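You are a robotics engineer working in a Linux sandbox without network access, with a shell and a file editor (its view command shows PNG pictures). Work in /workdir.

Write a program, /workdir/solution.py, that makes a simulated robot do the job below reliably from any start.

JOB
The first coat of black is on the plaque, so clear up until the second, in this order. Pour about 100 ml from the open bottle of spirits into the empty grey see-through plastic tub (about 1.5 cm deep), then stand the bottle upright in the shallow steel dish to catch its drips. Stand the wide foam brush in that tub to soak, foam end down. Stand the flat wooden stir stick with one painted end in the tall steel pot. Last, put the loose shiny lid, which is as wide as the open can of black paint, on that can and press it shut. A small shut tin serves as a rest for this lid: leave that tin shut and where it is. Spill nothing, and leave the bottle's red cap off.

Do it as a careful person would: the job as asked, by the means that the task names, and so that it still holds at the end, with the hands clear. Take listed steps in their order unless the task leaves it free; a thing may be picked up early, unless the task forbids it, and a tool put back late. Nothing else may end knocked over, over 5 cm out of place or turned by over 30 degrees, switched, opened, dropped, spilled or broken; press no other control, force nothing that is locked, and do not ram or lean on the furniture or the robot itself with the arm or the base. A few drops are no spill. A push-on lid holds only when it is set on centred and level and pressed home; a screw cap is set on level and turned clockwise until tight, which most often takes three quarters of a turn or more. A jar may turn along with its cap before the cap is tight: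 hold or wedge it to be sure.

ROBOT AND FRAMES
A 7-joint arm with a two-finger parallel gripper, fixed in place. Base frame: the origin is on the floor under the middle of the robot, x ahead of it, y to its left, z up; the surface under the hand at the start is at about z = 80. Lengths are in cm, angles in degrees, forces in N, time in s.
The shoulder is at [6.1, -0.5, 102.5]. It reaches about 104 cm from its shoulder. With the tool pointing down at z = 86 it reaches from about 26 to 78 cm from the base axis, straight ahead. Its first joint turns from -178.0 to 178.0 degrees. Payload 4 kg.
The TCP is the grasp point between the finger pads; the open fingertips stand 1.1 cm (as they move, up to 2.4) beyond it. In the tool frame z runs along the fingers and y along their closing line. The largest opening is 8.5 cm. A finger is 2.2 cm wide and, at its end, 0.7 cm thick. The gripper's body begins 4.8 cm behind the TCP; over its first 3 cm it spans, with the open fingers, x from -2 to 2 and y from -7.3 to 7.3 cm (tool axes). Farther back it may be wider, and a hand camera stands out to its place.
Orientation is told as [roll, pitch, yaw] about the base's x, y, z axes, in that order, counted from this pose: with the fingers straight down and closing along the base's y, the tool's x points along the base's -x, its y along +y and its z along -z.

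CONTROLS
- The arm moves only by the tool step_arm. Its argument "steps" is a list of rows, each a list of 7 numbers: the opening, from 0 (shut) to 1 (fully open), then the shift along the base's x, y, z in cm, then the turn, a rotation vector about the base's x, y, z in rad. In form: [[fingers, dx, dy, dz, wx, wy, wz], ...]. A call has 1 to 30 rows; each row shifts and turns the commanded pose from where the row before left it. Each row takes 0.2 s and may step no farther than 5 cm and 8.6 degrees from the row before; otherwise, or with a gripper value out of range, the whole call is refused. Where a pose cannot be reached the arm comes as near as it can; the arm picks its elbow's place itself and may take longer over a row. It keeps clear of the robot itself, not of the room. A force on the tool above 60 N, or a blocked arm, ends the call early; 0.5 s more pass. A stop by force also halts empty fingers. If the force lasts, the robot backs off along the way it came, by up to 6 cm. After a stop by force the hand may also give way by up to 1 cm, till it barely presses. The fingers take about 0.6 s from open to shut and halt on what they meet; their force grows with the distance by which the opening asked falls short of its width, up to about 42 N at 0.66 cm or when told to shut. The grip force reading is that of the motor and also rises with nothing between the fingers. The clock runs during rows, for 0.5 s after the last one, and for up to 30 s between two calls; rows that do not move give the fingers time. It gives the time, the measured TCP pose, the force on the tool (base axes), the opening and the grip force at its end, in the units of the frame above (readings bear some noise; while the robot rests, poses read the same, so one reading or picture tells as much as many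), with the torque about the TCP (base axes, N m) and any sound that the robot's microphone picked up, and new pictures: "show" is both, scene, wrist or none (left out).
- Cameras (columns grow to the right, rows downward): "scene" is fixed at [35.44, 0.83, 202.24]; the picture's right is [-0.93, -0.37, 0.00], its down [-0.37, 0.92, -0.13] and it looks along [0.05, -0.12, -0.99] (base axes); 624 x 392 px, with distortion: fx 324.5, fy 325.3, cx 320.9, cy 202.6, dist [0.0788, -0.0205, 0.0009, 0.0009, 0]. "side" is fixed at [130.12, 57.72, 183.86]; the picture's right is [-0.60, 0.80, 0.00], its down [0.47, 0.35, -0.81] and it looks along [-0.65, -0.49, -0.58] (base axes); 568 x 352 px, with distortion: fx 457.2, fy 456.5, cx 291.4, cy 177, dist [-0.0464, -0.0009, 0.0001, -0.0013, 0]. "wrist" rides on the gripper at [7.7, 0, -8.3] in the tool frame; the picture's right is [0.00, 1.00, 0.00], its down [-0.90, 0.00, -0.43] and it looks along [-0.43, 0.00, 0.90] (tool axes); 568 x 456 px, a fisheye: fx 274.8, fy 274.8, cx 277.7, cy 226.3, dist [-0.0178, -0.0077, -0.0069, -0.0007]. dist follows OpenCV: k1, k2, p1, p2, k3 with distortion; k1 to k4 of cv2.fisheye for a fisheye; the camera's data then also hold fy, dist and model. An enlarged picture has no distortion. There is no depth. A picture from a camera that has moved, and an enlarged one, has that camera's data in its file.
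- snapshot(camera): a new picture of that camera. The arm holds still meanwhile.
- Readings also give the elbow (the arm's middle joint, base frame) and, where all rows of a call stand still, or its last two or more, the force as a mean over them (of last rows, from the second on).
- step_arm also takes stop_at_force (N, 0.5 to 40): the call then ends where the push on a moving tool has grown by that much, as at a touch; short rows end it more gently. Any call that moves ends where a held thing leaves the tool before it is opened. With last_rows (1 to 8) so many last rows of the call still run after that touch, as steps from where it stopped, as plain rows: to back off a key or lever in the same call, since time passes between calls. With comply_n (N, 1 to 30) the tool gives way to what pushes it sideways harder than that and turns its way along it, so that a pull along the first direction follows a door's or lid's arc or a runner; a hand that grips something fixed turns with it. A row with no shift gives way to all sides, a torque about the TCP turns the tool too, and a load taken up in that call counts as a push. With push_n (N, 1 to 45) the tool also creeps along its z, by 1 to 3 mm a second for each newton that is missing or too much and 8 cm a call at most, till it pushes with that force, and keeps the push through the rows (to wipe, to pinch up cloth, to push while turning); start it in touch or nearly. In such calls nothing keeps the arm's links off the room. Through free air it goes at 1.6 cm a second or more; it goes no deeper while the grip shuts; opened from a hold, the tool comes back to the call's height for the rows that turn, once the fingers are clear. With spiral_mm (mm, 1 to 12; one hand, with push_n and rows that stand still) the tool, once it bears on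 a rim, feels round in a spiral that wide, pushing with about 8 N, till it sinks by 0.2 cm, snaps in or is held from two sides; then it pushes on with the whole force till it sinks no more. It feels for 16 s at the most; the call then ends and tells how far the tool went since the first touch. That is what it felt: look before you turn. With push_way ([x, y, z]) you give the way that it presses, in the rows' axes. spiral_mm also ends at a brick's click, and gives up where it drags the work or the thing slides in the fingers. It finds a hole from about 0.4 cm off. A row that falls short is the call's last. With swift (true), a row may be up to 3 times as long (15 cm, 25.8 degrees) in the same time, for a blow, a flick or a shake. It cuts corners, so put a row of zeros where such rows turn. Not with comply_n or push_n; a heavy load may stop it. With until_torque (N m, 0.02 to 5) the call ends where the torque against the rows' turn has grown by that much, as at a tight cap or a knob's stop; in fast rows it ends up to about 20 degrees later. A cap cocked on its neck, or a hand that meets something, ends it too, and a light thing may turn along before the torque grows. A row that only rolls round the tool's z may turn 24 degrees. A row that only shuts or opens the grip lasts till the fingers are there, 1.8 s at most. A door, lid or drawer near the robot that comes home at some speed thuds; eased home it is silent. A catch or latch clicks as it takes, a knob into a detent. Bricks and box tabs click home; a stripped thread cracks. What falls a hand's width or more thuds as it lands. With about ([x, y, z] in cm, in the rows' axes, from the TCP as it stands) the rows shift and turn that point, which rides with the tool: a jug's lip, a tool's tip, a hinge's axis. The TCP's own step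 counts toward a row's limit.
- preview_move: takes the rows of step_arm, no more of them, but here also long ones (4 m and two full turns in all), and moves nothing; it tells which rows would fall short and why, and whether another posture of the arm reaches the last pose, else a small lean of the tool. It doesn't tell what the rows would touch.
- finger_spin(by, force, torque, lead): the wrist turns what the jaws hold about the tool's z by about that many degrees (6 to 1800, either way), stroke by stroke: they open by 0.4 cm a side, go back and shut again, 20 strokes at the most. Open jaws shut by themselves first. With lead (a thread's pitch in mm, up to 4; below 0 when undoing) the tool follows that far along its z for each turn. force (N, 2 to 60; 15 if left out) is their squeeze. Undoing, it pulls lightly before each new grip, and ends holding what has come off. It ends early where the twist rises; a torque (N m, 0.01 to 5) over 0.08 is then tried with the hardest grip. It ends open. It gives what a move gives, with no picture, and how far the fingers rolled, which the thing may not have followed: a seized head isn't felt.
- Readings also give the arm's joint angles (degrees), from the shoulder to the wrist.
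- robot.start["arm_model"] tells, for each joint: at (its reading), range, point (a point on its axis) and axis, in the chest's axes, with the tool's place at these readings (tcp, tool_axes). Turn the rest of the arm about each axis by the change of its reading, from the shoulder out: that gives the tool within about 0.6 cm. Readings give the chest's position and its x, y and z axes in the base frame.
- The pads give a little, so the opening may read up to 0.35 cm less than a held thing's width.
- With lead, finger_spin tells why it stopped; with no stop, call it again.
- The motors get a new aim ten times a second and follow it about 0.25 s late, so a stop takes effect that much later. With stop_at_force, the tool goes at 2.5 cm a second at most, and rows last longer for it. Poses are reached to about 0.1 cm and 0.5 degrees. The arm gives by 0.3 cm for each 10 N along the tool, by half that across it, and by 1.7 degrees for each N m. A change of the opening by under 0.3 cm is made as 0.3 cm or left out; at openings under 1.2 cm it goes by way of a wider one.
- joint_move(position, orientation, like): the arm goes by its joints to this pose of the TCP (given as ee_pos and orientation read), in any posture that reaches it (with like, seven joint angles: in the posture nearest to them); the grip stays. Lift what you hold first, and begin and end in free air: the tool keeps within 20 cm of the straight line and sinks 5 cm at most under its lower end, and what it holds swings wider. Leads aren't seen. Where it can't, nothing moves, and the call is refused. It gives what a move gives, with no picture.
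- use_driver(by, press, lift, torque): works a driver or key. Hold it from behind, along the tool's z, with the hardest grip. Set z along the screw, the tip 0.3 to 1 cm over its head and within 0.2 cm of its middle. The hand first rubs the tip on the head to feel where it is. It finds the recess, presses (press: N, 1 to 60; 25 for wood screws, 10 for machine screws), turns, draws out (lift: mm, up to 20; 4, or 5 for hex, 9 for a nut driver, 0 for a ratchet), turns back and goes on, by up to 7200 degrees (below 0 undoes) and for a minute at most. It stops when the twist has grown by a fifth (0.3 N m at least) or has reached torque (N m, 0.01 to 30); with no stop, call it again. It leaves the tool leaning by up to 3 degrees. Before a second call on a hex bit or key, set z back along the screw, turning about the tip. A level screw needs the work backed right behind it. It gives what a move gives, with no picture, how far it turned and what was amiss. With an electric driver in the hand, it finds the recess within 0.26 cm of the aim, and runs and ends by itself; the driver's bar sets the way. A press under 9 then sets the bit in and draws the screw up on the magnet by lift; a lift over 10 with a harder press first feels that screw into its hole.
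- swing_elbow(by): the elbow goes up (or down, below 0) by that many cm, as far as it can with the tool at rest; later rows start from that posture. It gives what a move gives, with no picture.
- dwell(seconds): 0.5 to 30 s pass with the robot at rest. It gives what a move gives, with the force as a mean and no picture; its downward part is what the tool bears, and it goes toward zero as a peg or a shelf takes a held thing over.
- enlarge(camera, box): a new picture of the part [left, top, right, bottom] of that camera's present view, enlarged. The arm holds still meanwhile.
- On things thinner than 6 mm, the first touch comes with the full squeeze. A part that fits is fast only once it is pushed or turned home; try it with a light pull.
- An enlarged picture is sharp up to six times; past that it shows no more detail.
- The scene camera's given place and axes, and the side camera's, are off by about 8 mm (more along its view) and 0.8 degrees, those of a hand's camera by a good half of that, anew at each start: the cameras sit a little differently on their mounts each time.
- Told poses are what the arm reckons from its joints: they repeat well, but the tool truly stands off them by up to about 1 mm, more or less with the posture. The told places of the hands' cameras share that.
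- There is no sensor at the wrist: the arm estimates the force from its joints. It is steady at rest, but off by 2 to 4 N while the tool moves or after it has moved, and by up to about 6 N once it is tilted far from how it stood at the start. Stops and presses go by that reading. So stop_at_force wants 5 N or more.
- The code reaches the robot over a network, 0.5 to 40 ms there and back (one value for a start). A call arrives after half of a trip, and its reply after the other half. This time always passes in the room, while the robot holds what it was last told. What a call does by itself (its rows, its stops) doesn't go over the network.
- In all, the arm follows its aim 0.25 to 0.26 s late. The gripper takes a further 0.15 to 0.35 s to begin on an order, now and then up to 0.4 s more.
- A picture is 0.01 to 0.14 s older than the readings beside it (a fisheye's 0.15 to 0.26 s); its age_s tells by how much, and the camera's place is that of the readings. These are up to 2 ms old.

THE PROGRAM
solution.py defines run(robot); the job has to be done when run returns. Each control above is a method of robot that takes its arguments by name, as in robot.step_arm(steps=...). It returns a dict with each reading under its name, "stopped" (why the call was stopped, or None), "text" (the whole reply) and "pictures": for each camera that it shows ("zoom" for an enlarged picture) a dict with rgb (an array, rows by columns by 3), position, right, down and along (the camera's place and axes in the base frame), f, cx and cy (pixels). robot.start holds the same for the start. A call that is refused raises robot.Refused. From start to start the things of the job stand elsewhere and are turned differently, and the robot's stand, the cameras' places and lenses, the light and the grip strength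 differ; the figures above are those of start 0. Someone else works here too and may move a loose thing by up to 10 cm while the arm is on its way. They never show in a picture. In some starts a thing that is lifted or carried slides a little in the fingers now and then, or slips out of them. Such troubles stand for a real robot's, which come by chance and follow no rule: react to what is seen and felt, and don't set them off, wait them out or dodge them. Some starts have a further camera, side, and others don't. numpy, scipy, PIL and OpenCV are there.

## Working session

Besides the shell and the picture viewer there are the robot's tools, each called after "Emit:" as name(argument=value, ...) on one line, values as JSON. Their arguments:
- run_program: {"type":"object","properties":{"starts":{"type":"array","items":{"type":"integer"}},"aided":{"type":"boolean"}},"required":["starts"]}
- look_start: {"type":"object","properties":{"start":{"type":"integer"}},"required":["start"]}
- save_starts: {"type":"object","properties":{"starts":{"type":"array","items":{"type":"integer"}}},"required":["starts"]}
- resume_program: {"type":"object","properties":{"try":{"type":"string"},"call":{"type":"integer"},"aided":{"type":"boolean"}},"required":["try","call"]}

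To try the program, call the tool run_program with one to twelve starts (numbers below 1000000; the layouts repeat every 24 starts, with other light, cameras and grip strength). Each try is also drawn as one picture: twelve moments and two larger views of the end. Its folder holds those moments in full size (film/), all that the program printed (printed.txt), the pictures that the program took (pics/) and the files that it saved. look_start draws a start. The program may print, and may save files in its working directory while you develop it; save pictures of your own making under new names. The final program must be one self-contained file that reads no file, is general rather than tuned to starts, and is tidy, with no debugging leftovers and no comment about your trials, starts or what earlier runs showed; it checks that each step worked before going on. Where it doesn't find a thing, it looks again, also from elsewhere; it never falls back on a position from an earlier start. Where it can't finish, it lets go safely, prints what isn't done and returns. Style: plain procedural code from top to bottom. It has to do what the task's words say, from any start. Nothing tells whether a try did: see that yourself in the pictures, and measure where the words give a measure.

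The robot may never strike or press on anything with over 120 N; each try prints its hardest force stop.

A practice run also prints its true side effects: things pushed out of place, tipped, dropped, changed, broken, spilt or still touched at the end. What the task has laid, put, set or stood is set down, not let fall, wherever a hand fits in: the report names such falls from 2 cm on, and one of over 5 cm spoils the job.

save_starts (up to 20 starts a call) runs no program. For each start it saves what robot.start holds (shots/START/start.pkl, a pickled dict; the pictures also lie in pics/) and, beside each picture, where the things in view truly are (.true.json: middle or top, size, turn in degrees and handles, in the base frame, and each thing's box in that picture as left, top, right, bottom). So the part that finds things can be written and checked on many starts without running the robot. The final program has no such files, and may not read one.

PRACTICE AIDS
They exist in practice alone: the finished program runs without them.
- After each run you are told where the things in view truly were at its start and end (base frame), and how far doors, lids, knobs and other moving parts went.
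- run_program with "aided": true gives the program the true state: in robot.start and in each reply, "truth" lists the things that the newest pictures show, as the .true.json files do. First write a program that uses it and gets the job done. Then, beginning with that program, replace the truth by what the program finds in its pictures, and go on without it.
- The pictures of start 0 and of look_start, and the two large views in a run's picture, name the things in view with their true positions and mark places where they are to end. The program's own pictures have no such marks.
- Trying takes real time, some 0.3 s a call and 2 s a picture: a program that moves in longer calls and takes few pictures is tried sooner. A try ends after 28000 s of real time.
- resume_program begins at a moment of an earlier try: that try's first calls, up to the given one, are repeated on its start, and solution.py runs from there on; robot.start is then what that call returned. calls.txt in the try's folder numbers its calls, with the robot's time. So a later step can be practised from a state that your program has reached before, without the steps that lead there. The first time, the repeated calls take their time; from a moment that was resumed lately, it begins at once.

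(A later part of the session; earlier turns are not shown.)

```bash
cd /workdir && cat src/f_2steps.py
```

```text
# ---------------------------------------------------------------- taking and bringing

SEEN = []  # DEV
astray = set()   # the long things that have left the fingers
FIRM = 17.5   # N; a grip that holds the bottle and is far from crushing it


def approach(name, stages, gap):
    """Bring the open fingers up to a thing, making sure of its place on the way. Gives the planned grip."""
    for _ in range(4):
        find(name)
        option, planned = plan(stages, f"take the {name}", anew=True), middle_of(name)
        set_fingers(gap)
        begin(option)
        views = look()
        refresh(views)
        if not sight(name, views) or apart(middle_of(name), planned) > 1.5:
            continue
        move([renewed(option, stages[0])["ready"]], cm=2.5)
        sight(name, look())
        if apart(middle_of(name), planned) < 1.5:
            return renewed(option, stages[0])
        move(option["legs"][0]["poses"][:1])
    raise Trouble(f"the {name} is not where it was seen")


def confirm(name, way_back):
    """Look once more at a round thing that the hand is closing in on. If it now stands elsewhere, draw back."""
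    fit = spotted(past_load(look()), name)
    print("confirm", name, fit and (round(evidence(fit[1]), 1), len(fit[1]), fit[0] - things[name]))  # DEV
    if fit and apart(fit[0], things[name]) > 2:
        things[name], seen[name] = fit
        move(way_back, cm=1.5, degrees=5)
        raise Trouble(f"the {name} has been moved")


def grip(name, option, squeezes, width, load):
    """Shut the fingers on a thing, step by step till they hold it firmly, and lift it.

    If they don't find its width, they let go and draw back.
    """
    for squeeze in squeezes:
        gap = set_fingers(squeeze, 5)
        if arm["reply"]["gripper_force"] > FIRM:
            break
    if not width - 0.6 < gap < width + 0.5 or arm["reply"]["gripper_force"] < 3:
        set_fingers(min(width + 2, 8.5))
        move([option["ready"]], cm=1.5)
        raise Trouble(f"the fingers missed the {name}")
    arm["held"] = {"name": name, "gap": gap, "load": load, "taken": option["hold"], "pose": option.get("held")}
    move([option["lifted"]], cm=2.0)
    check_hold()


def holding():
    held, reply = arm["held"], arm["reply"]
    return bool(held) and abs(reply["finger_gap"] - held["gap"]) < 0.3 and reply["gripper_force"] > 3


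def check_hold():
    if not holding():
        raise Trouble(f"the {arm['held']['name']} has slipped from the fingers")


def let_go():
    """Note that the hand is empty, and where a brush or stick has left it."""
    for name in set(held_names()) & set(BARS):
        things[name]["middle"] = point(arm["pose"][0] + arm["pose"][1] @ arm["held"]["pose"]["middle"], BARS[name]["height"])
        astray.add(name)
    arm["held"] = None


def release(gap):
    set_fingers(gap)
    let_go()


def rise(touching=(), balls=SHUT_FINGERS):
    """Bring the hand up from where it has worked."""
    try:
        follow(plan([partial(ways_up, touching=touching, balls=balls)], "rise")["legs"])
    except Trouble:
        move([shifted(arm["aim"], 8 * UP)], cm=1.5)


def put_back():
    """Set down what the hand holds, where it was taken from if there is a way, and get clear."""
    held = arm["held"]

    def ways_back(start, _):
        end = shifted(held["taken"], 8 * UP)
        return [{"cost": height / 10, "legs": [leg(carried(start, end, height), loaded_fingers(), [held["name"], "tin"])]}
                for height in (0, 10, 20)]

    try:
        follow(plan([ways_back], "put it back")["legs"], cm=2.5, degrees=5)
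    except Trouble:
        arm["aim"] = arm["pose"]
    lower((point(arm["aim"][0], 1.5), arm["aim"][1]), 0.0)
    release(min(held["gap"] + 2, 8.5))
    move([backed(arm["aim"], 8)], cm=1.5)
    rise(obstacles()[0])


def bring(target, stages, what):
    """Carry the held thing along the first leg of a plan, and make sure there of the target's place."""
    for _ in range(4):
        option, planned = plan(stages, what, arm["held"]["pose"]), things[target]
        follow(option["legs"][:1], **({"cm": 2.5, "degrees": 5} if kept_level() else {}))
        views = look()
        check_hold()
        if not locate(target, views):
            here = arm["aim"]
            find(target)
            if apart(things[target], planned) < 1.5:
                move(carried(arm["aim"], here, 0), cm=2.5, degrees=5)
        if apart(things[target], planned) < 1.5:
            return option, views
    raise Trouble(f"the {target} is not where it was seen")


# ---------------------------------------------------------------- pouring

WANTED, ENOUGH = 97.0, 88.0   # ml
ML_PER_NEWTON = 138.0
ML_PER_CM = 72.0          # in the tub
LINE_OF_NONE = 0.49       # from where the liquid's line rises
RUN_OUT_TIME = 4.8        # s in which most of what stands over the bottle's lip runs out
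# By tilt, the ml that stay in the bottle.
KEPT_TILTS = [66, 72, 75, 78, 81, 90, 93, 96, 99, 102]
KEPT = [630, 600, 572, 525, 454, 191, 110, 44, 13, 2]
FILLS = np.arange(100.0, 630.0, 2.0)
# For each way that the bottle may have been filled: what has run out by now, and how badly that fits the readings.
spirits = {"poured": 0 * FILLS, "misfit": 0 * FILLS, "time": 0.0}


def likely(values):
    """The mean of values that depend on the fill."""
    return float(np.average(values, weights=np.exp(spirits["misfit"].min() - spirits["misfit"])))


def weigh_in(errors):
    """Count a reading against the fills, by its error for each in units of its noise."""
    spirits["misfit"] += 3 * np.log1p(errors ** 2 / 5)


def bottle_tilt():
    return float(np.degrees(np.arccos(arm["pose"][1][2] @ aimed(0, BOTTLE_DIP)[2])))


def excess(tilt):
    """For each fill, the ml that stand over the lip at this tilt."""
    return (FILLS - spirits["poured"] - np.interp(tilt, KEPT_TILTS, KEPT)).clip(0)


def run_on(tilt, time):
    """Reckon what runs out at this tilt up to this time."""
    spirits["poured"] = spirits["poured"] + excess(tilt) * (1 - np.exp((spirits["time"] - time) / RUN_OUT_TIME))
    spirits["time"] = time


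def measure_bottle(view):
    """See how high the fingers are on the bottle. Gives how far it has slid since this was last seen."""
    check_hold()
    held = arm["held"]
    last, height = held["pose"], grip_height(view, held["pose"])
    if height is None or height > BOTTLE_GRIP + 4.5:
        put_back()
        raise Trouble("the bottle has slid far in the fingers")
    held.update(pose=height, load=bottle_load(height))
    return height - last


def take_bottle():
    option = approach("bottle", [bottle_grips, pours, bottle_stands, ways_up], 8.5)
    reach(option["ready"])
    for distance in (7.0, 4.5):
        move([backed(option["hold"], distance)], cm=1.2)
        confirm("bottle", [option["ready"]])
    move([option["hold"]], cm=1.2)
    seen["bottle"] = []
    grip("bottle", option, (6.95, 6.63, 6.31, 6.0), 7.2, bottle_load(BOTTLE_GRIP))
    if measure_bottle(glance()) > 1.5:
        put_back()
        raise Trouble("the bottle slid in the fingers as it was lifted")


def run_out(pose_at, amount):
    """Tilt the bottle on, a little at a time, till this much in all has run out."""
    aim = float(np.clip(np.interp(-FILLS[spirits["misfit"] < spirits["misfit"].min() + 6].max() + likely(spirits["poured"]),
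                                  -np.array(KEPT), KEPT_TILTS), 75, 100))
    move([pose_at(arm["held"]["pose"], tilt) for tilt in range(0, 61, 10)], cm=1.5, degrees=3)
    confirm("tub", [pose_at(arm["held"]["pose"], tilt) for tilt in range(50, -1, -10)])
    move([pose_at(arm["held"]["pose"], tilt) for tilt in np.linspace(60, aim, 5)], cm=1.5, degrees=3)
    spirits["time"] = arm["reply"]["time_s"]
    last, rests, poured = None, 0, 0.0
    while aim < 104:
        tilt = bottle_tilt()
        force = np.array(noted(arm["robot"].dwell(seconds=0.5))["mean force"])
        run_on(tilt, arm["reply"]["time_s"] - 0.75)
        if rests and apart(force, last[0]) < 0.12:
            weigh_in(((spirits["poured"] - last[1]) / ML_PER_NEWTON - (force - last[0])[2]) / 0.018)
        before, poured, to_come = poured, likely(spirits["poured"]), likely(excess(tilt))
        last, rests = (force, spirits["poured"]), rests + 1
        print("  pour", round(aim, 1), round(tilt, 1), arm["reply"]["time_s"], force, np.round([poured, to_come, likely(FILLS)]))  # DEV
        if (rests > 2 or before > 40) and poured + 0.25 * to_come > amount:
            run_on(tilt, arm["reply"]["time_s"] + 0.4)
            return aim
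        if rests > 3 and to_come < 20 and poured + to_come < amount + 4:
            height = grip_height(glance(), arm["held"]["pose"])
            arm["held"]["pose"] = height or arm["held"]["pose"]
            aim += min(2.0 if aim > 77 else 3.0, (amount + 16 - poured - to_come) / 32)
            move([pose_at(arm["held"]["pose"], aim)], degrees=4)
            run_on(tilt, arm["reply"]["time_s"] - 0.4)
            rests = 0
    return aim


def tilt_back(pose_at):
    move([pose_at(arm["held"]["pose"], tilt) for tilt in np.linspace(bottle_tilt() - 6, 0, 10)], cm=2.0, degrees=6)


def pour():
    """Pour by the weight that the bottle loses, see how deep it stands, and add what is missing."""
    if not arm["held"]:
        take_bottle()
    for _ in range(4):
        if likely(spirits["poured"]) < ENOUGH:
            option, views = bring("tub", [pours, bottle_stands, ways_up], "pour")
            measure_bottle(views[0])
            pose_at = partial(pour_pose, option["heading"], option["side"])
            try:
                run_out(pose_at, WANTED)
            finally:
                if holding() and bottle_tilt() > 10:
                    tilt_back(pose_at)
        middle, expected = middle_of("tub"), LINE_OF_NONE + spirits["poured"] / ML_PER_CM
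        view = past_load([enlarged(peek(middle, 50)[0], middle, 8)])[0]
        height = liquid_line(view, likely(expected))
        print("poured", round(likely(spirits["poured"])), "fill", round(likely(FILLS)), "line", height)  # DEV
        SEEN.append((likely(spirits["poured"]), view))  # DEV
        if height is not None:
            weigh_in((expected - height) / 0.07)
        if likely(spirits["poured"]) > ENOUGH:
            return
    raise Trouble("too little has run into the tub")


def stand_bottle():
    if not arm["held"]:
        take_bottle()
    option, views = bring("dish", [bottle_stands, ways_up], "stand the bottle in the dish")
    measure_bottle(views[0])
    option = renewed(option, bottle_stands, arm["held"]["pose"])
    reach(option["above"])
    move([shifted(option["stood"], 5.5 * UP)], cm=2.0)
    confirm("dish", [option["above"]])
    if not -1.0 < lower(option["stood"], 1.5, 6.0) < 2.5:
        move([option["above"]], cm=1.5)
        raise Trouble("the bottle does not come down on the floor of the dish")
    release(8.5)
    things["bottle"] = things["dish"]
    move([backed(arm["aim"], 8)], cm=1.5)
    rise(["bottle", "dish"], OPEN_FINGERS)
    place, sights = pinned(look(), "bottle", things["dish"], 2.0)
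    print("bottle stands", evidence(sights), place - things["dish"])  # DEV
    if evidence(sights) < 0.8 or apart(place, things["dish"]) > 3:
        raise Trouble("the bottle does not stand in the dish")
    del seen["bottle"]


# ---------------------------------------------------------------- standing the brush and the stick

def measure_hold(name, views):
    """See how the brush or stick now lies in the fingers: much as before, unless a swivel fits clearly better."""
    (tcp, tool), held = arm["pose"], arm["held"]["pose"]
    middle, along = tcp + tool @ held["middle"], tool @ held["along"]
    views, fits = [view if view["camera"] == "wrist" else enlarged(view, middle, 20) for view in views], []
    dev_hold(name, views)  # DEV
    for slide, swivel in ((0.3, 0.015), (0.8, 0.12)):
        moves = free_moves(along, tool[:, 1], slide, 0.1, 0.02, 0.1, swivel)
        moves[4, :3] = moves[4, 3:] * ((held["middle"] - [0, 0, 1.5]) @ held["along"])   # about the fingertips
        fits.append(bar_fit(views, name, middle, along, moves, np.cross(along, tool[:, 1])))
    swivelled = fits[1][0] > fits[0][0] + 0.12
    score, middle, along = fits[swivelled]
    print("in hand", name, len(views), round(score, 2), swivelled, held["middle"], held["along"], tool.T @ (middle - tcp), tool.T @ along, true_hold(name))  # DEV
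    if score > 0.5 and (swivelled or len(views) > 1):
        held = {"middle": tool.T @ (middle - tcp), "along": tool.T @ along}
        arm["held"].update(pose=held, load=long_load(name, held))


def pick_long(name, stages):
    shape = LONG[name]
    option = approach(name, stages, shape["around"])
    move([shifted(option["hold"], 1.2 * UP)], cm=2.0)
    lower(option["hold"], 0.6)
    ease_off(0.15 * UP)
    held = dict(option["held"], middle=option["held"]["middle"] + option["hold"][1].T @ (option["hold"][0] - arm["aim"][0]))
    grip(name, dict(option, held=held), [shape["squeeze"]], 2 * BARS[name]["half"], long_load(name, held))
    measure_hold(name, [glance()])
    lowest = (arm["aim"][0] + arm["held"]["load"][:, :3] @ arm["aim"][1].T)[:, 2].min() - TABLE
    if lowest < LIFT - 2:
        move([shifted(arm["aim"], (LIFT - lowest) * UP)], cm=2.0)


def take_long(name):
    """Pick up the brush or stick. Where it lies too tight for that, first lay it somewhere better."""
    stages = [partial(long_grips, name, False), partial(long_stands, name), ways_up]
    try:
        pick_long(name, stages)
    except NoWay:
        pick_long(name, [partial(long_grips, name, True), partial(long_lays, name)])
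        arm["held"]["taken"] = plan([partial(long_lays, name)], f"lay the {name} down", arm["held"]["pose"])["laid"]
        put_back()
        if not stands(name):
            pick_long(name, stages)


def stands(name):
    """See how the brush or stick has come to rest after leaving the fingers. Gives whether it stands in its vessel."""
    vessel, near, views = LONG[name]["into"], things[name]["middle"], []
    for more, sure in ((look, 0.45), (partial(peek, point(near, 10)), 0.45), (partial(overview, SURVEYS[0]), BAR_SHOWS)):
        views += more()
        score, middle, along = bar_anyhow(views, name, near)
        print("rests", name, round(score, 2), middle, along, things[vessel], len(views))  # DEV
        if score < sure:
            continue
        note_bar(name, middle, along)
        tip = middle + BARS[name]["tip"] * along
        if apart(tip, things[vessel]) < CIRCLES[vessel][0][0] + 0.5 and tip[2] < TABLE + 5 and along[2] < -0.6:
            return True
        if score > 0.6 and not is_propped(middle):
            break
    return False


def stand_long(name):
    shape, stage = LONG[name], partial(long_stands, name)
    vessel = shape["into"]
    if not arm["held"]:
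        if name in astray and stands(name):
            return
        take_long(name)
    option, views = bring(vessel, [stage, ways_up], f"stand the {name}")
    measure_hold(name, views)
    option = renewed(option, stage, arm["held"]["pose"])
    move([option["above"]], cm=2.0, degrees=4)
    short = lower(option["stood"], -0.4)
    print("lowered", name, round(short, 2))  # DEV
    check_hold()
    if short > 3:
        move([option["above"]], cm=1.5)
        raise Trouble(f"the {name} does not go down into the {vessel}")
    release(shape["around"] + 1)
    in_way[name] = bar_cylinders(name, *leaning(name, option["heading"], shape["slant"]))
    move([backed(arm["aim"], 7)], cm=1.5)
    rise([name], finger_balls(shape["around"] + 1))
    if not stands(name):
        raise Trouble(f"the {name} does not stand in the {vessel}")


# ---------------------------------------------------------------- shutting the can

def measure_lid(views):
    """See with the fixed cameras where the held lid is, as against the can."""
    tcp, tool = arm["pose"]
    middle = tcp + tool @ arm["held"]["pose"]
    circles = [(radius, middle[2] - TABLE + height - LID_REST, side) for radius, height, side in CIRCLES["lid"]]
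    shifts = []
    for view in views[1:]:
        view = enlarged(view, (middle + point(things["can"], CAN_TOP)) / 2, 15)
        lid = sighting(view, "lid", middle[:2], 2.5, circles)
        can = pinned(past_load([view]), "can", things["can"], 0.6)[0]
        if lid and lid["score"] > CLEAR["lid"]:
            shifts.append(place_from([lid], middle[:2]) - middle[:2] - (can - things["can"]))
    print("lid in hand", shifts)  # DEV
    if shifts:
        arm["held"]["pose"] = arm["held"]["pose"] + np.mean(shifts, 0) @ tool[:2]


def lay_lid():
    """Bring the lid onto the can."""
    if not arm["held"]:
        option = approach("lid", [lid_grips, lid_sets, partial(ways_up, touching=["can"], balls=SHUT_FINGERS)], LID_GAP)
        reach(option["ready"])
        move([option["hold"]], cm=1.0)
        grip("lid", option, [0.0], 2 * LID_HALF, lid_load(option["held"]))
        seen.pop("lid")
    option, views = bring("can", [lid_sets], "lay the lid on the can")
    measure_lid(views)
    option = renewed(option, lid_sets, arm["held"]["pose"])
    move([option["above"]], cm=2.0, degrees=4)
    confirm("can", option["legs"][0]["poses"][-1:])
    reach(shifted(option["laid"], 0.8 * UP))
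    move([option["laid"]], cm=0.3)
    check_hold()
    release(LID_LOOSE)
    things["lid"] = things["can"]
    move(option["freeing"], cm=0.3, degrees=3)
    rise(["can", "lid"])


def press_lid(sweep):
    """Press on the lid's middle. Gives whether it was heard to snap home."""
    set_fingers(0.0)
    option = plan([partial(lid_presses, sweep)], "press the lid", anew=True)
    begin(option, SHUT_FINGERS)
    planned = things["can"]
    if locate("can", look()) and apart(things["can"], planned) > 1.5:
        things["lid"] = things["can"]
        raise Trouble("the can is not where it was seen")
    print("can at press", things["can"] - planned)  # DEV
    option = renewed(option, partial(lid_presses, sweep))
    move(option["way"] + [shifted(option["touch"], 1.5 * UP)], cm=1.0 if sweep else 2.0)
    short = lower(option["touch"], 0.8)
    for force in (19, 26, 32):
        reply = noted(arm["robot"].step_arm(steps=[[0.0] * 7] * 8, push_n=force, push_way=[0, 0, -1]))
        print("press", round(short, 2), force, reply.get("heard"), arm["pose"][0] - option["touch"][0], reply["contact_force"])  # DEV
        if "snap" in str(reply.get("heard")):
            break
    ease_off(2 * UP)
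    move([option["above"]])
    return "snap" in str(reply.get("heard"))


def shut_can():
    if apart(things["lid"], things["can"]) > 3:
        lay_lid()
    if not (press_lid(False) or press_lid(True)):
        raise Trouble("the lid has not snapped home")


# ---------------------------------------------------------------- the job

def recover(trouble):
    """Note whether the hand still holds its thing, set down what it can't bring on, and get an empty hand clear."""
    weight(0.5)
    arm["aim"] = arm["pose"]
    if not holding():
        let_go()
        if arm["pose"][0][2] < TABLE + 14:
            rise(obstacles()[0])
    elif isinstance(trouble, NoWay):
        put_back()


def run(robot):
    arm.update(robot=robot, held=None, opening=1.0,
               cameras=["wrist"] + [camera for camera in ("scene", "side") if camera in robot.start["pictures"]])
    load_model(robot.start)
    noted(robot.start)
    arm["aim"] = arm["pose"]
    steps = [("find the things", survey, 1),
             ("pour the spirits into the tub", pour, 5),
             ("stand the bottle in the dish", stand_bottle, 3),
             ("stand the brush in the tub", partial(stand_long, "brush"), 8),
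             ("stand the stick in the pot", partial(stand_long, "stick"), 8),
             ("shut the can", shut_can, 3)]
    for number, (what, step, tries) in enumerate(steps):
        for _ in range(tries):
            try:
                step()
                print("done", what, arm["reply"]["time_s"])  # DEV
                break
            except (Trouble, robot.Refused) as trouble:
                print(f"Trying to {what}: {trouble}.")
                recover(trouble)
        else:
            if holding():
                put_back()
            print("Not done: " + "; ".join(what for what, _, _ in steps[number:]) + ".")
            return
    print("All done.")
```

```bash
cd /workdir && cat src/x_dev.py src/e19.py src/e18.py t_60.py t_70.py ed.py sum.sh; cat /tmp/base.txt | head -70
```

```text
import pickle, sys, time, json, os
LOG=[]; TR={}
NAMES={'spirits bottle':'bottle','rinsing tub':'tub','steel parts dish':'dish','dish':'dish','brush pot':'pot','black enamel can':'can','black enamel can lid':'lid','small enamel tin':'tin','lid':'cap','wide foam brush':'brush','stir stick':'stick','turntable tray':'turntable'}
STD={'time_s','ee_pos','orientation','contact_force','ft_torque','finger_gap','gripper_force','joint angles','elbow','chest position','chest axes','truth','pictures','text','stopped','mean force',"joints allow a turn about the tool's z of"}
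def eat(r):
    for t in r.get('truth') or []:
        TR[t['name']]=t
def truth_things(tr=None):
    for n,t in (tr or TR).items():
        k=NAMES.get(n)
        if k is None: continue
        c=np.array(t.get('centre') or t['top'],float)
        if k in('brush','stick'): things[k]={'middle':c[:2],'heading':t['yaw']}
        elif k=='turntable': in_way['clutter']=[(c[0],c[1],13,87)]
        else: things[k]=c[:2]
    if 'lid' in things and 'tin' not in things: things['tin']=things['lid']
class Spy:
    def __init__(s,robot): s.r=robot; s.start=robot.start; s.Refused=robot.Refused; s.n=0; eat(robot.start)
    def __getattr__(s,name):
        def f(**kw):
            try: r=getattr(s.r,name)(**kw)
            except s.Refused as e: CALLS.write(f'REFUSED {name} {str(kw)[:400]} {e}\n'); raise
            s.n+=1; eat(r)
            LOG.append((s.n,name,kw,{k:v for k,v in r.items() if k!='pictures'}))
            if 'ee_pos' in r:
                ex={k[:90]:str(v)[:120] for k,v in r.items() if k not in STD}
                CALLS.write(f"{s.n} {name} t={r['time_s']} p={r['ee_pos']} o={r['orientation']} F={r.get('mean force',r['contact_force'])} gap={r['finger_gap']} g={r['gripper_force']} q={[round(x) for x in r['joint angles']]} {r['stopped'] or ''} {ex or ''}\n")
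            return r
        return f
def dev_start(robot):
    global CALLS
    sys.stdout=open('out.txt','w',buffering=1); CALLS=open('spy.txt','w',buffering=1)
    np.set_printoptions(suppress=True,precision=2,linewidth=160)
    if 'arm_model' not in robot.start: robot.start['arm_model']=pickle.load(open('/workdir/shots/0/start.pkl','rb'))['arm_model']
    return Spy(robot)
def dev_setup(robot):
    robot=dev_start(robot); arm['robot']=robot; load_model(robot.start); noted(robot.start); arm['aim']=arm['pose']; arm['opening']=1.0 if robot.start['gripper_force']<5 and robot.start['finger_gap']>.5 else 0.0
    return robot
def dump(): pickle.dump(LOG,open('log.pkl','wb'))
def brief(tag=''):
    r=arm['reply']; print(tag,r['time_s'],r['ee_pos'],'F',r.get('mean force',r['contact_force']),'T',r['ft_torque'],'gap',r['finger_gap'],r['gripper_force'],r['stopped'] or '',{k:v for k,v in r.items() if k not in STD} or '')
def dproject(c,P):
    d=np.asarray(P,float)-c['position']; x,y,z=d@c['right'],d@c['down'],d@c['along']
    x,y=x/z,y/z; r2=x*x+y*y; k=c.get('dist')
    if c.get('model')=='fisheye':
        r=np.sqrt(r2)+1e-9; t=np.arctan(r); s=t*(1+k[0]*t**2+k[1]*t**4+k[2]*t**6+k[3]*t**8)/r; x,y=x*s,y*s
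    elif k is not None:
        s=1+k[0]*r2+k[1]*r2**2+k[4]*r2**3; x,y=x*s+2*k[2]*x*y+k[3]*(r2+2*x*x),y*s+k[2]*(r2+2*y*y)+2*k[3]*x*y
    return np.stack([c['cx']+c['f']*x,c['cy']+c.get('fy',c['f'])*y],-1)
def snap(c='wrist'): return arm['robot'].snapshot(camera=c)['pictures'][c]
FIX={}
def dzoom(name,P,half):
    if name=='wrist': c=snap()
    else:
        if name not in FIX: FIX[name]=snap(name)
        c=FIX[name]
    u,v=dproject(c,P); h=half*c['f']/np.linalg.norm(np.array(P)-c['position']); H,W=c['rgb'].shape[:2]
    try: return arm['robot'].enlarge(camera=name,box=[int(max(0,u-h)),int(max(0,v-h*.7)),int(min(W,u+h)),int(min(H,v+h*.7))])['pictures']['zoom']
    except arm['robot'].Refused as e: print('zoom refused',e)
def offline(n):
    import glob
    s=pickle.load(open(f'/workdir/shots/{n}/start.pkl','rb')); tr={}
    for m in (n,n+24,n-24):
        for f in glob.glob(f'/workdir/shots/{m}/pics/*true.json'):
            for t in json.load(open(f))['things']: tr.setdefault(t['name'],t)
    things.clear(); in_way.clear(); load_model(s); noted(s); arm['aim']=arm['pose']; truth_things(tr)
    if 'lid' not in things: things['lid']=things['tin']=np.array([26.9,-26.9])
    return s,tr
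def loadpic(f):
    f=f.replace('.png',''); c=json.load(open(f+'.json'))
    for k in('position','right','down','along','dist'):
        if k in c: c[k]=np.array(c[k],float)
    c['rgb']=np.ascontiguousarray(cv2.imread(f+'.png')[:,:,::-1]); return c
def circ(c,r,h,n=90):
    a=np.linspace(0,2*np.pi,n,endpoint=False); return np.stack([c[0]+r*np.cos(a),c[1]+r*np.sin(a),np.full(n,TABLE+h)],-1)
def draw(c,sets,sc=2,proj=None):
    im=cv2.resize(np.ascontiguousarray(c['rgb'][:,:,::-1]),None,fx=sc,fy=sc,interpolation=cv2.INTER_CUBIC)
    cols=[(0,0,255),(0,255,0),(255,0,0),(0,255,255),(255,0,255),(255,255,0)]
    for i,P in enumerate(sets):
        for u,v in ((proj or dproject)(c,P).reshape(-1,2)+.5)*sc-.5:
            if np.isfinite(u+v) and abs(u)+abs(v)<1e5: cv2.circle(im,(int(round(u)),int(round(v))),1,cols[i%6],-1)
    return im

def true_hold(name):
    tcp,tool=arm['pose']; out=[]
    for k,v in TR.items():
        if NAMES.get(k)==name or (name=='brush' and k.endswith('brush head')): out.append(tool.T@(np.array(v['centre'])-tcp))
    return out
def dev_line():
    m=middle_of('tub'); V=peek(m,50); z=past_load([enlarged(V[0],m,8)])[0]; e=LINE_OF_NONE+likely(spirits['poured'])/ML_PER_CM
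    print('empty-hand line',liquid_line(z,e),'expected',round(e,2)); SEEN.append(('empty',z))
    if len(V)>2: SEEN.append(('side',enlarged(V[2],m,8)))
    pickle.dump({'seen':[(a,{k:v for k,v in b.items() if k!='colour'}) for a,b in SEEN],'things':dict(things),'mounts':mounts,'spirits':spirits},open('data.pkl','wb'))

HOLDS=[]
def dev_hold(name,views):
    HOLDS.append(dict(name=name,views=[{k:v for k,v in b.items() if k!='colour'} for b in views],pose=arm['pose'],held=dict(arm['held']),truth=true_hold(name),mounts={k:v.copy() for k,v in mounts.items()}))
    pickle.dump(HOLDS,open('holds.pkl','wb'))
real_run=run
def run(robot):
    import traceback
    robot=dev_start(robot)
    print('cameras',list(robot.start['pictures']))
    if int(np.asarray(robot.start['pictures']['wrist']['rgb']).sum())%2: robot.start['pictures'].pop('side',None); print('NO SIDE')
    def wrap(name):
        f=globals()[name]
        def g(*a,**k):
            t=time.process_time(); CALLS.write(f'# {name} {a[:1] if a and isinstance(a[0],str) else ""}\n')
            r=f(*a,**k)
            if name=='plan': print('plan',a[1],round(r['total'],1),'idx',r['index'],f'{time.process_time()-t:.1f}s')
            if name=='survey': print({k:(np.round(v,2) if k not in BARS else v) for k,v in things.items()},mounts['wrist'],len(in_way['boards']))
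            if name=='peek': print('peeked',a[0])
            pickle.dump((things,in_way,mounts,seen,spirits,{k:v for k,v in arm.items() if k not in('robot','reply')}),open(f'state_{robot.n}.pkl','wb')) if name in STEPS else 0
            return r
        globals()[name]=g
    STEPS=('survey','pour','stand_bottle','stand_long','lay_lid','recover')
    for n in STEPS+('plan','peek','find','approach','bring','press_lid','grip'): wrap(n)
    try: real_run(robot)
    except Exception: print(traceback.format_exc()[-1500:])
def vsave(V): return [{k:v for k,v in w.items() if k!='colour'} for w in V]
def run(robot):
    import traceback
    global follow, bar_anyhow
    robot=dev_start(robot); D=[]
    rng=np.random.default_rng(int(abs(robot.start['ee_pos'][0])*100)); drops={'brush':0,'stick':0}
    f0,b0=follow,bar_anyhow
    def follow(legs,**k):
        n=arm['held'] and arm['held']['name']
        if n in drops and drops[n]<2 and sys._getframe(1).f_code.co_name=='bring':
            drops[n]+=1; P=legs[0]['poses']; f=rng.uniform(.45,1.0); move(P[:int(len(P)*f+.5)]); a=arm['pose'][1]@arm['held']['pose']['along']
            set_fingers(5); weight(1.5); raise Trouble(f'DROP {f:.2f} steep {a[2]:.2f}')
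        return f0(legs,**k)
    def bar_anyhow(V,name,near):
        r=b0(V,name,near); t=[v for k,v in TR.items() if NAMES.get(k)==name]
        print('truth',t[0]['centre'],t[0]['yaw'],t[0]['tilt'],end=' '); return r
    try:
        arm.update(robot=robot, held=None, opening=1.0, cameras=["wrist"] + [c for c in ("scene", "side") if c in robot.start["pictures"]])
        load_model(robot.start); noted(robot.start); arm["aim"]=arm["pose"]
        survey()
        for name in ('brush','stick'):
            for k in range(5):
                try: stand_long(name); print('DONE',name); break
                except Trouble as e: print(e); recover()
    except Exception: print(traceback.format_exc()[-1500:])
import dev, pickle, sys, re, glob
from dev import *
from t_31 import restore
np.set_printoptions(suppress=True,precision=2,linewidth=160)
def spy(d):
    out={}
    for l in open(d+'/spy.txt'):
        m=re.match(r'(\d+) (\w+) t=\S+ p=(\[.*?\]) o=(\[.*?\]) F=\[.*?\] gap=(\S+) g=(\S+) q=(\[.*?\])',l)
        if m: out[int(m[1])]={'ee_pos':eval(m[3]),'orientation':eval(m[4]),'finger_gap':float(m[5]),'gripper_force':float(m[6]),'joint angles':eval(m[7])}
    return out
def views_at(d,n,cams=('wrist','scene','side')):
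    w=loadpic(f'{d}/pics/{n:03d}_wrist'); best=None
    for c,r in spy(d).items():
        noted(r); e=np.linalg.norm(arm['pose'][0]+arm['pose'][1]@WRIST_CAMERA-w['position'])+0.0005*abs(c-n)
        if best is None or e<best[0]: best=e,r
    noted(best[1]); V=[as_view(w,'wrist')]
    for k,c in enumerate(cams[1:]):
        f=f'{d}/pics/{n+k+1:03d}_{c}'
        if os.path.exists(f+'.png'): V.append(as_view(loadpic(f),c))
    return V
if __name__=='__main__':
    d='runs/032_start136'; restore(d+'/state_153.pkl'); arm['held']=None
    print(things['stick'])
    for n in (177,187,191,203,210,214,224):
        V=views_at(d,n); near=things['stick']['middle'][:2]
        print(n,bar_search(table_maps(V,near,30),'stick',near)); print('  ',sight('stick',V),things['stick'])
from t_60 import *
import t_41
MAN=[('032_start135',230,'stick',[(261,),(261,267),(293,),(293,302),(297,),(380,392)],[15.9,-67.6,89.1],132,[16.5,-65.6]),
('032_start135',441,'stick',[(470,),(507,),(507,516),(507,516,530,533,536,539,543)],[17.8,-65.5,87.2],120,[16.5,-65.6]),
('033_start150',159,'brush',[(184,),(184,190),(184,190,195,198,202,205,209),(213,),(272,278),(272,278,283,286,289)],[37.8,-38.1,81.1],132,[40.1,-37.3]),
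('033_start136',238,'stick',[(235,),(235,243),(235,243,248,251,254,258,261)],[5.8,-42,93.1],131,[5.4,-41.2]),
('033_start143',255,'stick',[(252,),(252,259),(252,259,265,268,271,275,279)],[5,-54.4,93.2],28,[5.8,-54]),
]
def allcases():
    for d,st,name,sets,c,yaw,near in MAN:
        d='runs/'+d; restore(f'{d}/state_{st}.pkl'); arm['held']=None; L=[]
        for ns in sets:
            V=[]
            for n in ns:
                try: V+=views_at(d,n,('wrist','scene','side'))
                except FileNotFoundError: pass
            L.append(V)
        yield d[5:],name,L,np.array(c),yaw,np.array([*near,80.])
    for d in t_41.cases():
        if d['t'] and d['t'][0]['centre'][2]>70:
            t=d['t'][0]; V=d['views']
            yield d['id'],d['name'],[V[:2],V[:3],[V[k] for k in (0,1,3)],V],np.array(t['centre']),t['yaw'],point(things[LONG[d['name']]['into']],0)
if __name__=='__main__':
    part=int(sys.argv[1]); 
    for i,(id,name,L,c,yaw,near) in enumerate(allcases()):
        if i%2!=part: continue
        out=f'{id} {name} z{c[2]-80:.0f} '; t0=time.time()
        for V in L:
            s,m,a=rest_of(V,name,near) if 'rest_of' in globals() else bar_anyhow(V,name,near)
            e=0 if m is None else np.linalg.norm(m-c)
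            out+='| none ' if m is None else f"|{len(V)}: {s:.2f}"+(f' BAD{e:.0f}' if e>1.5 else '')
        print(out,f'{time.time()-t0:.0f}s',flush=True)
def sub(f,a,b,n=1):
    f='/workdir/src/'+f+'.py'; s=open(f).read(); assert s.count(a)>=1,(f,a); open(f,'w').write(s.replace(a,b) if n==0 else s.replace(a,b,n))
def swap(f,start,end,new):
    f='/workdir/src/'+f+'.py'; s=open(f).read(); a=s.index(start); b=s.index(end,a+1); open(f,'w').write(s[:a]+new+s[b:])
for d in "$@"; do echo "== $d"; grep -v "^  pour\|^plan\|^  hold\|peeked\|^{\|^done\|^bottle stands\|^in hand\|^lowered\|^can at\|^lid in\|^confirm" $d/out.txt | sed 's/array//g; s/  */ /g; s/\([0-9]\.[0-9][0-9]\)[0-9]*/\1/g; s/^rests \([a-z]*\) \([0-9.]*\).*\] \([0-9]*\)$/\1 \2 (\3)/; s/^\(press [^[]*\).*/\1/; s/Trying to //; s/; the commanded.*//' | cut -c1-130 | uniq -c | sed 's/^ *1 //' | tr '\n' '|'; echo; done
032_start135 stick z7 |3: 0.41|3: 0.37|6: 0.39|11: 0.41 7s
032_start135 stick z9 |3: 0.55|6: 0.54|3: 0.45|6: 0.45|3: 0.42|6: 0.44 8s
033_start136 stick z13 |2: 0.19 BAD21|4: 0.31|9: 0.39 4s
033_start143 stick z13 |3: 0.74 BAD10|6: 0.04 BAD11|11: 0.80 4s
033_start150 brush z1 |2: 0.66 BAD16|4: 0.57 BAD34|9: 0.59|2: 0.43 BAD33|4: 0.29 BAD32|7: 0.04 BAD20 6s
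48.0 brush z1 |2: 0.82|3: 0.76|3: 0.83|11: 0.67 5s
48.1 brush z6 |2: 0.46|3: 0.41|3: 0.42|11: 0.48 5s
48.2 stick z13 |2: 0.13 BAD15|3: 0.27|3: 0.64|11: 0.54 5s
48.3 stick z13 |2: 0.68|3: 0.56|3: 0.73|11: 0.62 5s
51.0 brush z12 |2: 0.74 BAD3|3: 0.73|3: 0.74|11: 0.62 5s
51.1 brush z12 |2: 0.66 BAD4|3: 0.60|3: 0.68|11: 0.59 5s
52.0 brush z1 |2: 0.79|3: 0.77|3: 0.83|11: 0.67 5s
52.1 stick z0 |2: 0.83|3: 0.80|3: 0.85|11: 0.79 6s
52.2 stick z0 |2: 0.11 BAD24|3: 0.75|3: 0.86|11: 0.79 5s
52.3 stick z13 |2: 0.26 BAD12|3: 0.63|3: 0.85|11: 0.70 5s
53.0 brush z1 |2: 0.78 BAD6|3: 0.40 BAD6|3: 0.31 BAD21|11: 0.63 5s
53.1 stick z0 |2: 0.28 BAD19|3: 0.62|3: 0.86|11: 0.64 6s
53.2 stick z0 |2: 0.35 BAD30|3: 0.62|3: 0.81|11: 0.65 5s
53.3 stick z13 |2: 0.47 BAD14|3: 0.70|3: 0.87|11: 0.73 6s
54.0 brush z1 |2: 0.74|3: 0.73|3: 0.71|11: 0.57 6s
54.1 brush z1 |2: 0.36 BAD36|3: 0.56|3: 0.23 BAD31|11: 0.52 6s
54.2 stick z0 |2: 0.89|3: 0.84|3: 0.90|11: 0.79 5s
54.3 stick z0 |2: 0.27 BAD21|3: 0.69|3: 0.80|11: 0.67 5s
54.4 stick z13 |2: 0.76|3: 0.70|3: 0.75|11: 0.70 5s
55.0 brush z1 |2: 0.77|3: 0.76|3: 0.75|11: 0.70 5s
55.1 brush z1 |2: 0.54 BAD25|3: 0.39|3: 0.55 BAD25|11: 0.43 5s
55.2 stick z0 |2: 0.59 BAD11|3: 0.77|3: 0.85|11: 0.73 6s
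55.3 stick z13 |2: 0.76|3: 0.59|3: 0.72|11: 0.57 5s
56.0 brush z10 |2: 0.82|3: 0.81|3: 0.80|11: 0.72 6s
56.1 brush z10 |2: 0.69|3: 0.66|3: 0.72|11: 0.68 6s
56.2 stick z0 |2: 0.77 BAD2|3: 0.69|3: 0.67|11: 0.59 5s
56.3 stick z0 |2: 0.18 BAD35|3: 0.51|3: 0.45 BAD30|11: 0.52 5s
67.0 brush z1 |2: 0.81|3: 0.78|3: 0.72|11: 0.67 5s
67.1 stick z0 |2: 0.87|3: 0.76|3: 0.88|11: 0.75 6s
```

```bash
cd /workdir && cp -r src src_033 && cat t_14.py | head -40; cat t_41.py | head -30; cat t_64.py t_65.py; tail -25 /tmp/base.txt
```

```text
from t_data import *
from multiprocessing import Pool
CAL={r[0]:r[1] for r in pickle.load(open('cal2.pkl','rb'))}
def job(n):
    cv2.setNumThreads(1)
    M,P,T=load(n); A=views_of(M)
    V=[v for v in A if (v['camera']=='wrist' and v['tag'][:2] in('su','st') and v['tag']!='stick_above') or (v['camera']=='scene' and v['tag']=='survey4')]
    for k in mounts: mounts[k]=CAL[n][k].copy()
    F={k:P[k] for k in CIRCLES if k!='turntable'}
    F=calibrate([s for v in V for k in F for s in [sighting(v,k,F[k],.7)] if s and s['score']>.1],F); things.update(F)
    out=f'{n} '; t0=time.time()
    for k in BARS:
        sc,m,a=bar_search(V,k,np.array([25,-10]),80); t=level(T[k]['yaw']); u=np.cross(UP,t)
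        d=lambda m,a:f"({(m-point(P[k],0))@t:5.2f} {(m-point(P[k],0))@u:5.2f} {wrapped(heading_of(a)-T[k]['yaw']):4.1f} z{m[2]-80:.1f})"
        out+=f"{k} {sc:.2f} "
        sc,m,a=bar_fit([masked(v,standing_parts()) for v in V],k,m,a,lying_moves(k,a,.6)); out+=f"{sc:.2f}{d(m,a)} "
        W=[v for v in A if v['tag']==k+'_above']
        if W: sc,m,a=bar_fit(W,k,m,a,lying_moves(k,a,.6)[:3]); out+=f"{sc:.2f}{d(m,a)} "
        # false alarm level
        things['x']=0; V2=[masked(v,[point(P[k],.5)+np.array([[s*t+w*u for s in(-16,16) for w in(-2,2)]])[0]]) for v in V]; out+=f"fa {bar_search(V2,k,np.array([25,-10]),80)[0]:.2f}| "
    return out+f' {time.time()-t0:.0f}s'
if __name__=='__main__':
    for o in Pool(2).imap(job,list(DATA)): print(o,flush=True)
from t_data import *
import glob
def cases(pat='runs/028*/data.pkl'):
    for f in sorted(glob.glob(pat)):
        for i,d in enumerate(pickle.load(open(f,'rb'))):
            for v in d['views']: v['colour']=np.asarray(v['rgb'],np.float32)/v['white']
            d['id']=f.split('start')[1][:2]+'.'+str(i); d['t']=[v for k,v in d['truth'].items() if NAMES.get(k)==d['name']]
            things.clear(); things.update(d['things']); mounts.update(d['mounts'])
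            yield d
def cropv(v,P,half,size=210):
    u,w=project(v,np.array(P,float)); h=half*v['f']/np.linalg.norm(np.array(P)-v['position'])
    M=np.array([[size/2/h,0,size/2-u*size/2/h],[0,size/2/h,size/2-w*size/2/h]])
    return cv2.warpAffine(np.asarray(v['rgb'])[:,:,::-1].copy(),M,(size,size),flags=cv2.INTER_CUBIC)
if __name__=='__main__':
    ims=[]
    for d in cases():
        if d['id'] in ('48.1','51.0','56.0','53.0','55.1'):
            ims+=[cropv(v,d['t'][0]['centre'],20) for v in d['views'][:4]+d['views'][6:8]]
    tile(ims,6)
from t_60 import *
def cases():
    for f in sorted(glob.glob('runs/03[2-9]*/holds.pkl')):
        H=pickle.load(open(f,'rb'))
        for i,h in enumerate(H):
            for v in h['views']: v['colour']=np.asarray(v['rgb'],np.float32)/v['white']
            h['id']=f.split('start')[1].split('/')[0]+'.'+str(i); mounts.update(h['mounts']); arm['pose']=h['pose']; yield h
if __name__=='__main__':
  for h in cases():
    name=h['name']; held=h['held']['pose']; tcp,tool=h['pose']; views=h['views']
    middle, along = tcp + tool @ held["middle"], tool @ held["along"]
    moves = free_moves(along, tool[:, 1], 0.8, 0.1, 0.02, 0.15, 0.12)
    moves[4, :3] = moves[4, 3:] * ((held["middle"] - [0, 0, 1.5]) @ held["along"])
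    s0=bar_fit(views,name,middle,along,moves*1e-3,np.cross(along,tool[:,1]))[0]
    s,m,a=bar_fit(views,name,middle,along,moves,np.cross(along,tool[:,1]))
    m,a=tool.T@(m-tcp),tool.T@a; T=h['truth']
    if name=='brush' and len(T)==2:
        L=8.35; print(h['id'],name,len(views),f'{s0:.2f} {s:.2f}','prior',held['middle']+L*held['along']-T[1],'fit',m+L*a-T[1])
    elif T: print(h['id'],name,len(views),f'{s0:.2f} {s:.2f}','prior',held['middle']-T[0],'fit',m-T[0],'tip change',m+15*a-held['middle']-15*held['along'])
from t_64 import *
for h in cases():
    name=h['name']; held=h['held']['pose']; tcp,tool=h['pose']; views=h['views']; T=h['truth']
    if len(views)>1: continue
    out=f"{h['id']} {name} {len(views)} "
    middle, along = tcp + tool @ held["middle"], tool @ held["along"]
    L=8.35*(name=='brush'); t=T[-1]
    out+=f"prior {(held['middle']+L*held['along']-t)[[0,2]]}"
    for sl,ti in ((0.15,0.005),(0.3,0.015),(0.8,0.12)):
        moves = free_moves(along, tool[:, 1], sl, 0.1, 0.02, 0.1, ti)
        moves[4, :3] = moves[4, 3:] * ((held["middle"] - [0, 0, 1.5]) @ held["along"])
        s,m,a=bar_fit(views,name,middle,along,moves,np.cross(along,tool[:,1]))
        m,a=tool.T@(m-tcp),tool.T@a
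        out+=f' | {s:.2f} {(m+L*a-t)[[0,2]]} {np.cross(held["along"],a)[1]:.2f}'
    print(out)
51.0 brush z12 |2: 0.74 BAD3|3: 0.73|3: 0.74|11: 0.62 5s
51.1 brush z12 |2: 0.66 BAD4|3: 0.60|3: 0.68|11: 0.59 5s
52.0 brush z1 |2: 0.79|3: 0.77|3: 0.83|11: 0.67 5s
52.1 stick z0 |2: 0.83|3: 0.80|3: 0.85|11: 0.79 6s
52.2 stick z0 |2: 0.11 BAD24|3: 0.75|3: 0.86|11: 0.79 5s
52.3 stick z13 |2: 0.26 BAD12|3: 0.63|3: 0.85|11: 0.70 5s
53.0 brush z1 |2: 0.78 BAD6|3: 0.40 BAD6|3: 0.31 BAD21|11: 0.63 5s
53.1 stick z0 |2: 0.28 BAD19|3: 0.62|3: 0.86|11: 0.64 6s
53.2 stick z0 |2: 0.35 BAD30|3: 0.62|3: 0.81|11: 0.65 5s
53.3 stick z13 |2: 0.47 BAD14|3: 0.70|3: 0.87|11: 0.73 6s
54.0 brush z1 |2: 0.74|3: 0.73|3: 0.71|11: 0.57 6s
54.1 brush z1 |2: 0.36 BAD36|3: 0.56|3: 0.23 BAD31|11: 0.52 6s
54.2 stick z0 |2: 0.89|3: 0.84|3: 0.90|11: 0.79 5s
54.3 stick z0 |2: 0.27 BAD21|3: 0.69|3: 0.80|11: 0.67 5s
54.4 stick z13 |2: 0.76|3: 0.70|3: 0.75|11: 0.70 5s
55.0 brush z1 |2: 0.77|3: 0.76|3: 0.75|11: 0.70 5s
55.1 brush z1 |2: 0.54 BAD25|3: 0.39|3: 0.55 BAD25|11: 0.43 5s
55.2 stick z0 |2: 0.59 BAD11|3: 0.77|3: 0.85|11: 0.73 6s
55.3 stick z13 |2: 0.76|3: 0.59|3: 0.72|11: 0.57 5s
56.0 brush z10 |2: 0.82|3: 0.81|3: 0.80|11: 0.72 6s
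56.1 brush z10 |2: 0.69|3: 0.66|3: 0.72|11: 0.68 6s
56.2 stick z0 |2: 0.77 BAD2|3: 0.69|3: 0.67|11: 0.59 5s
56.3 stick z0 |2: 0.18 BAD35|3: 0.51|3: 0.45 BAD30|11: 0.52 5s
67.0 brush z1 |2: 0.81|3: 0.78|3: 0.72|11: 0.67 5s
67.1 stick z0 |2: 0.87|3: 0.76|3: 0.88|11: 0.75 6s
```

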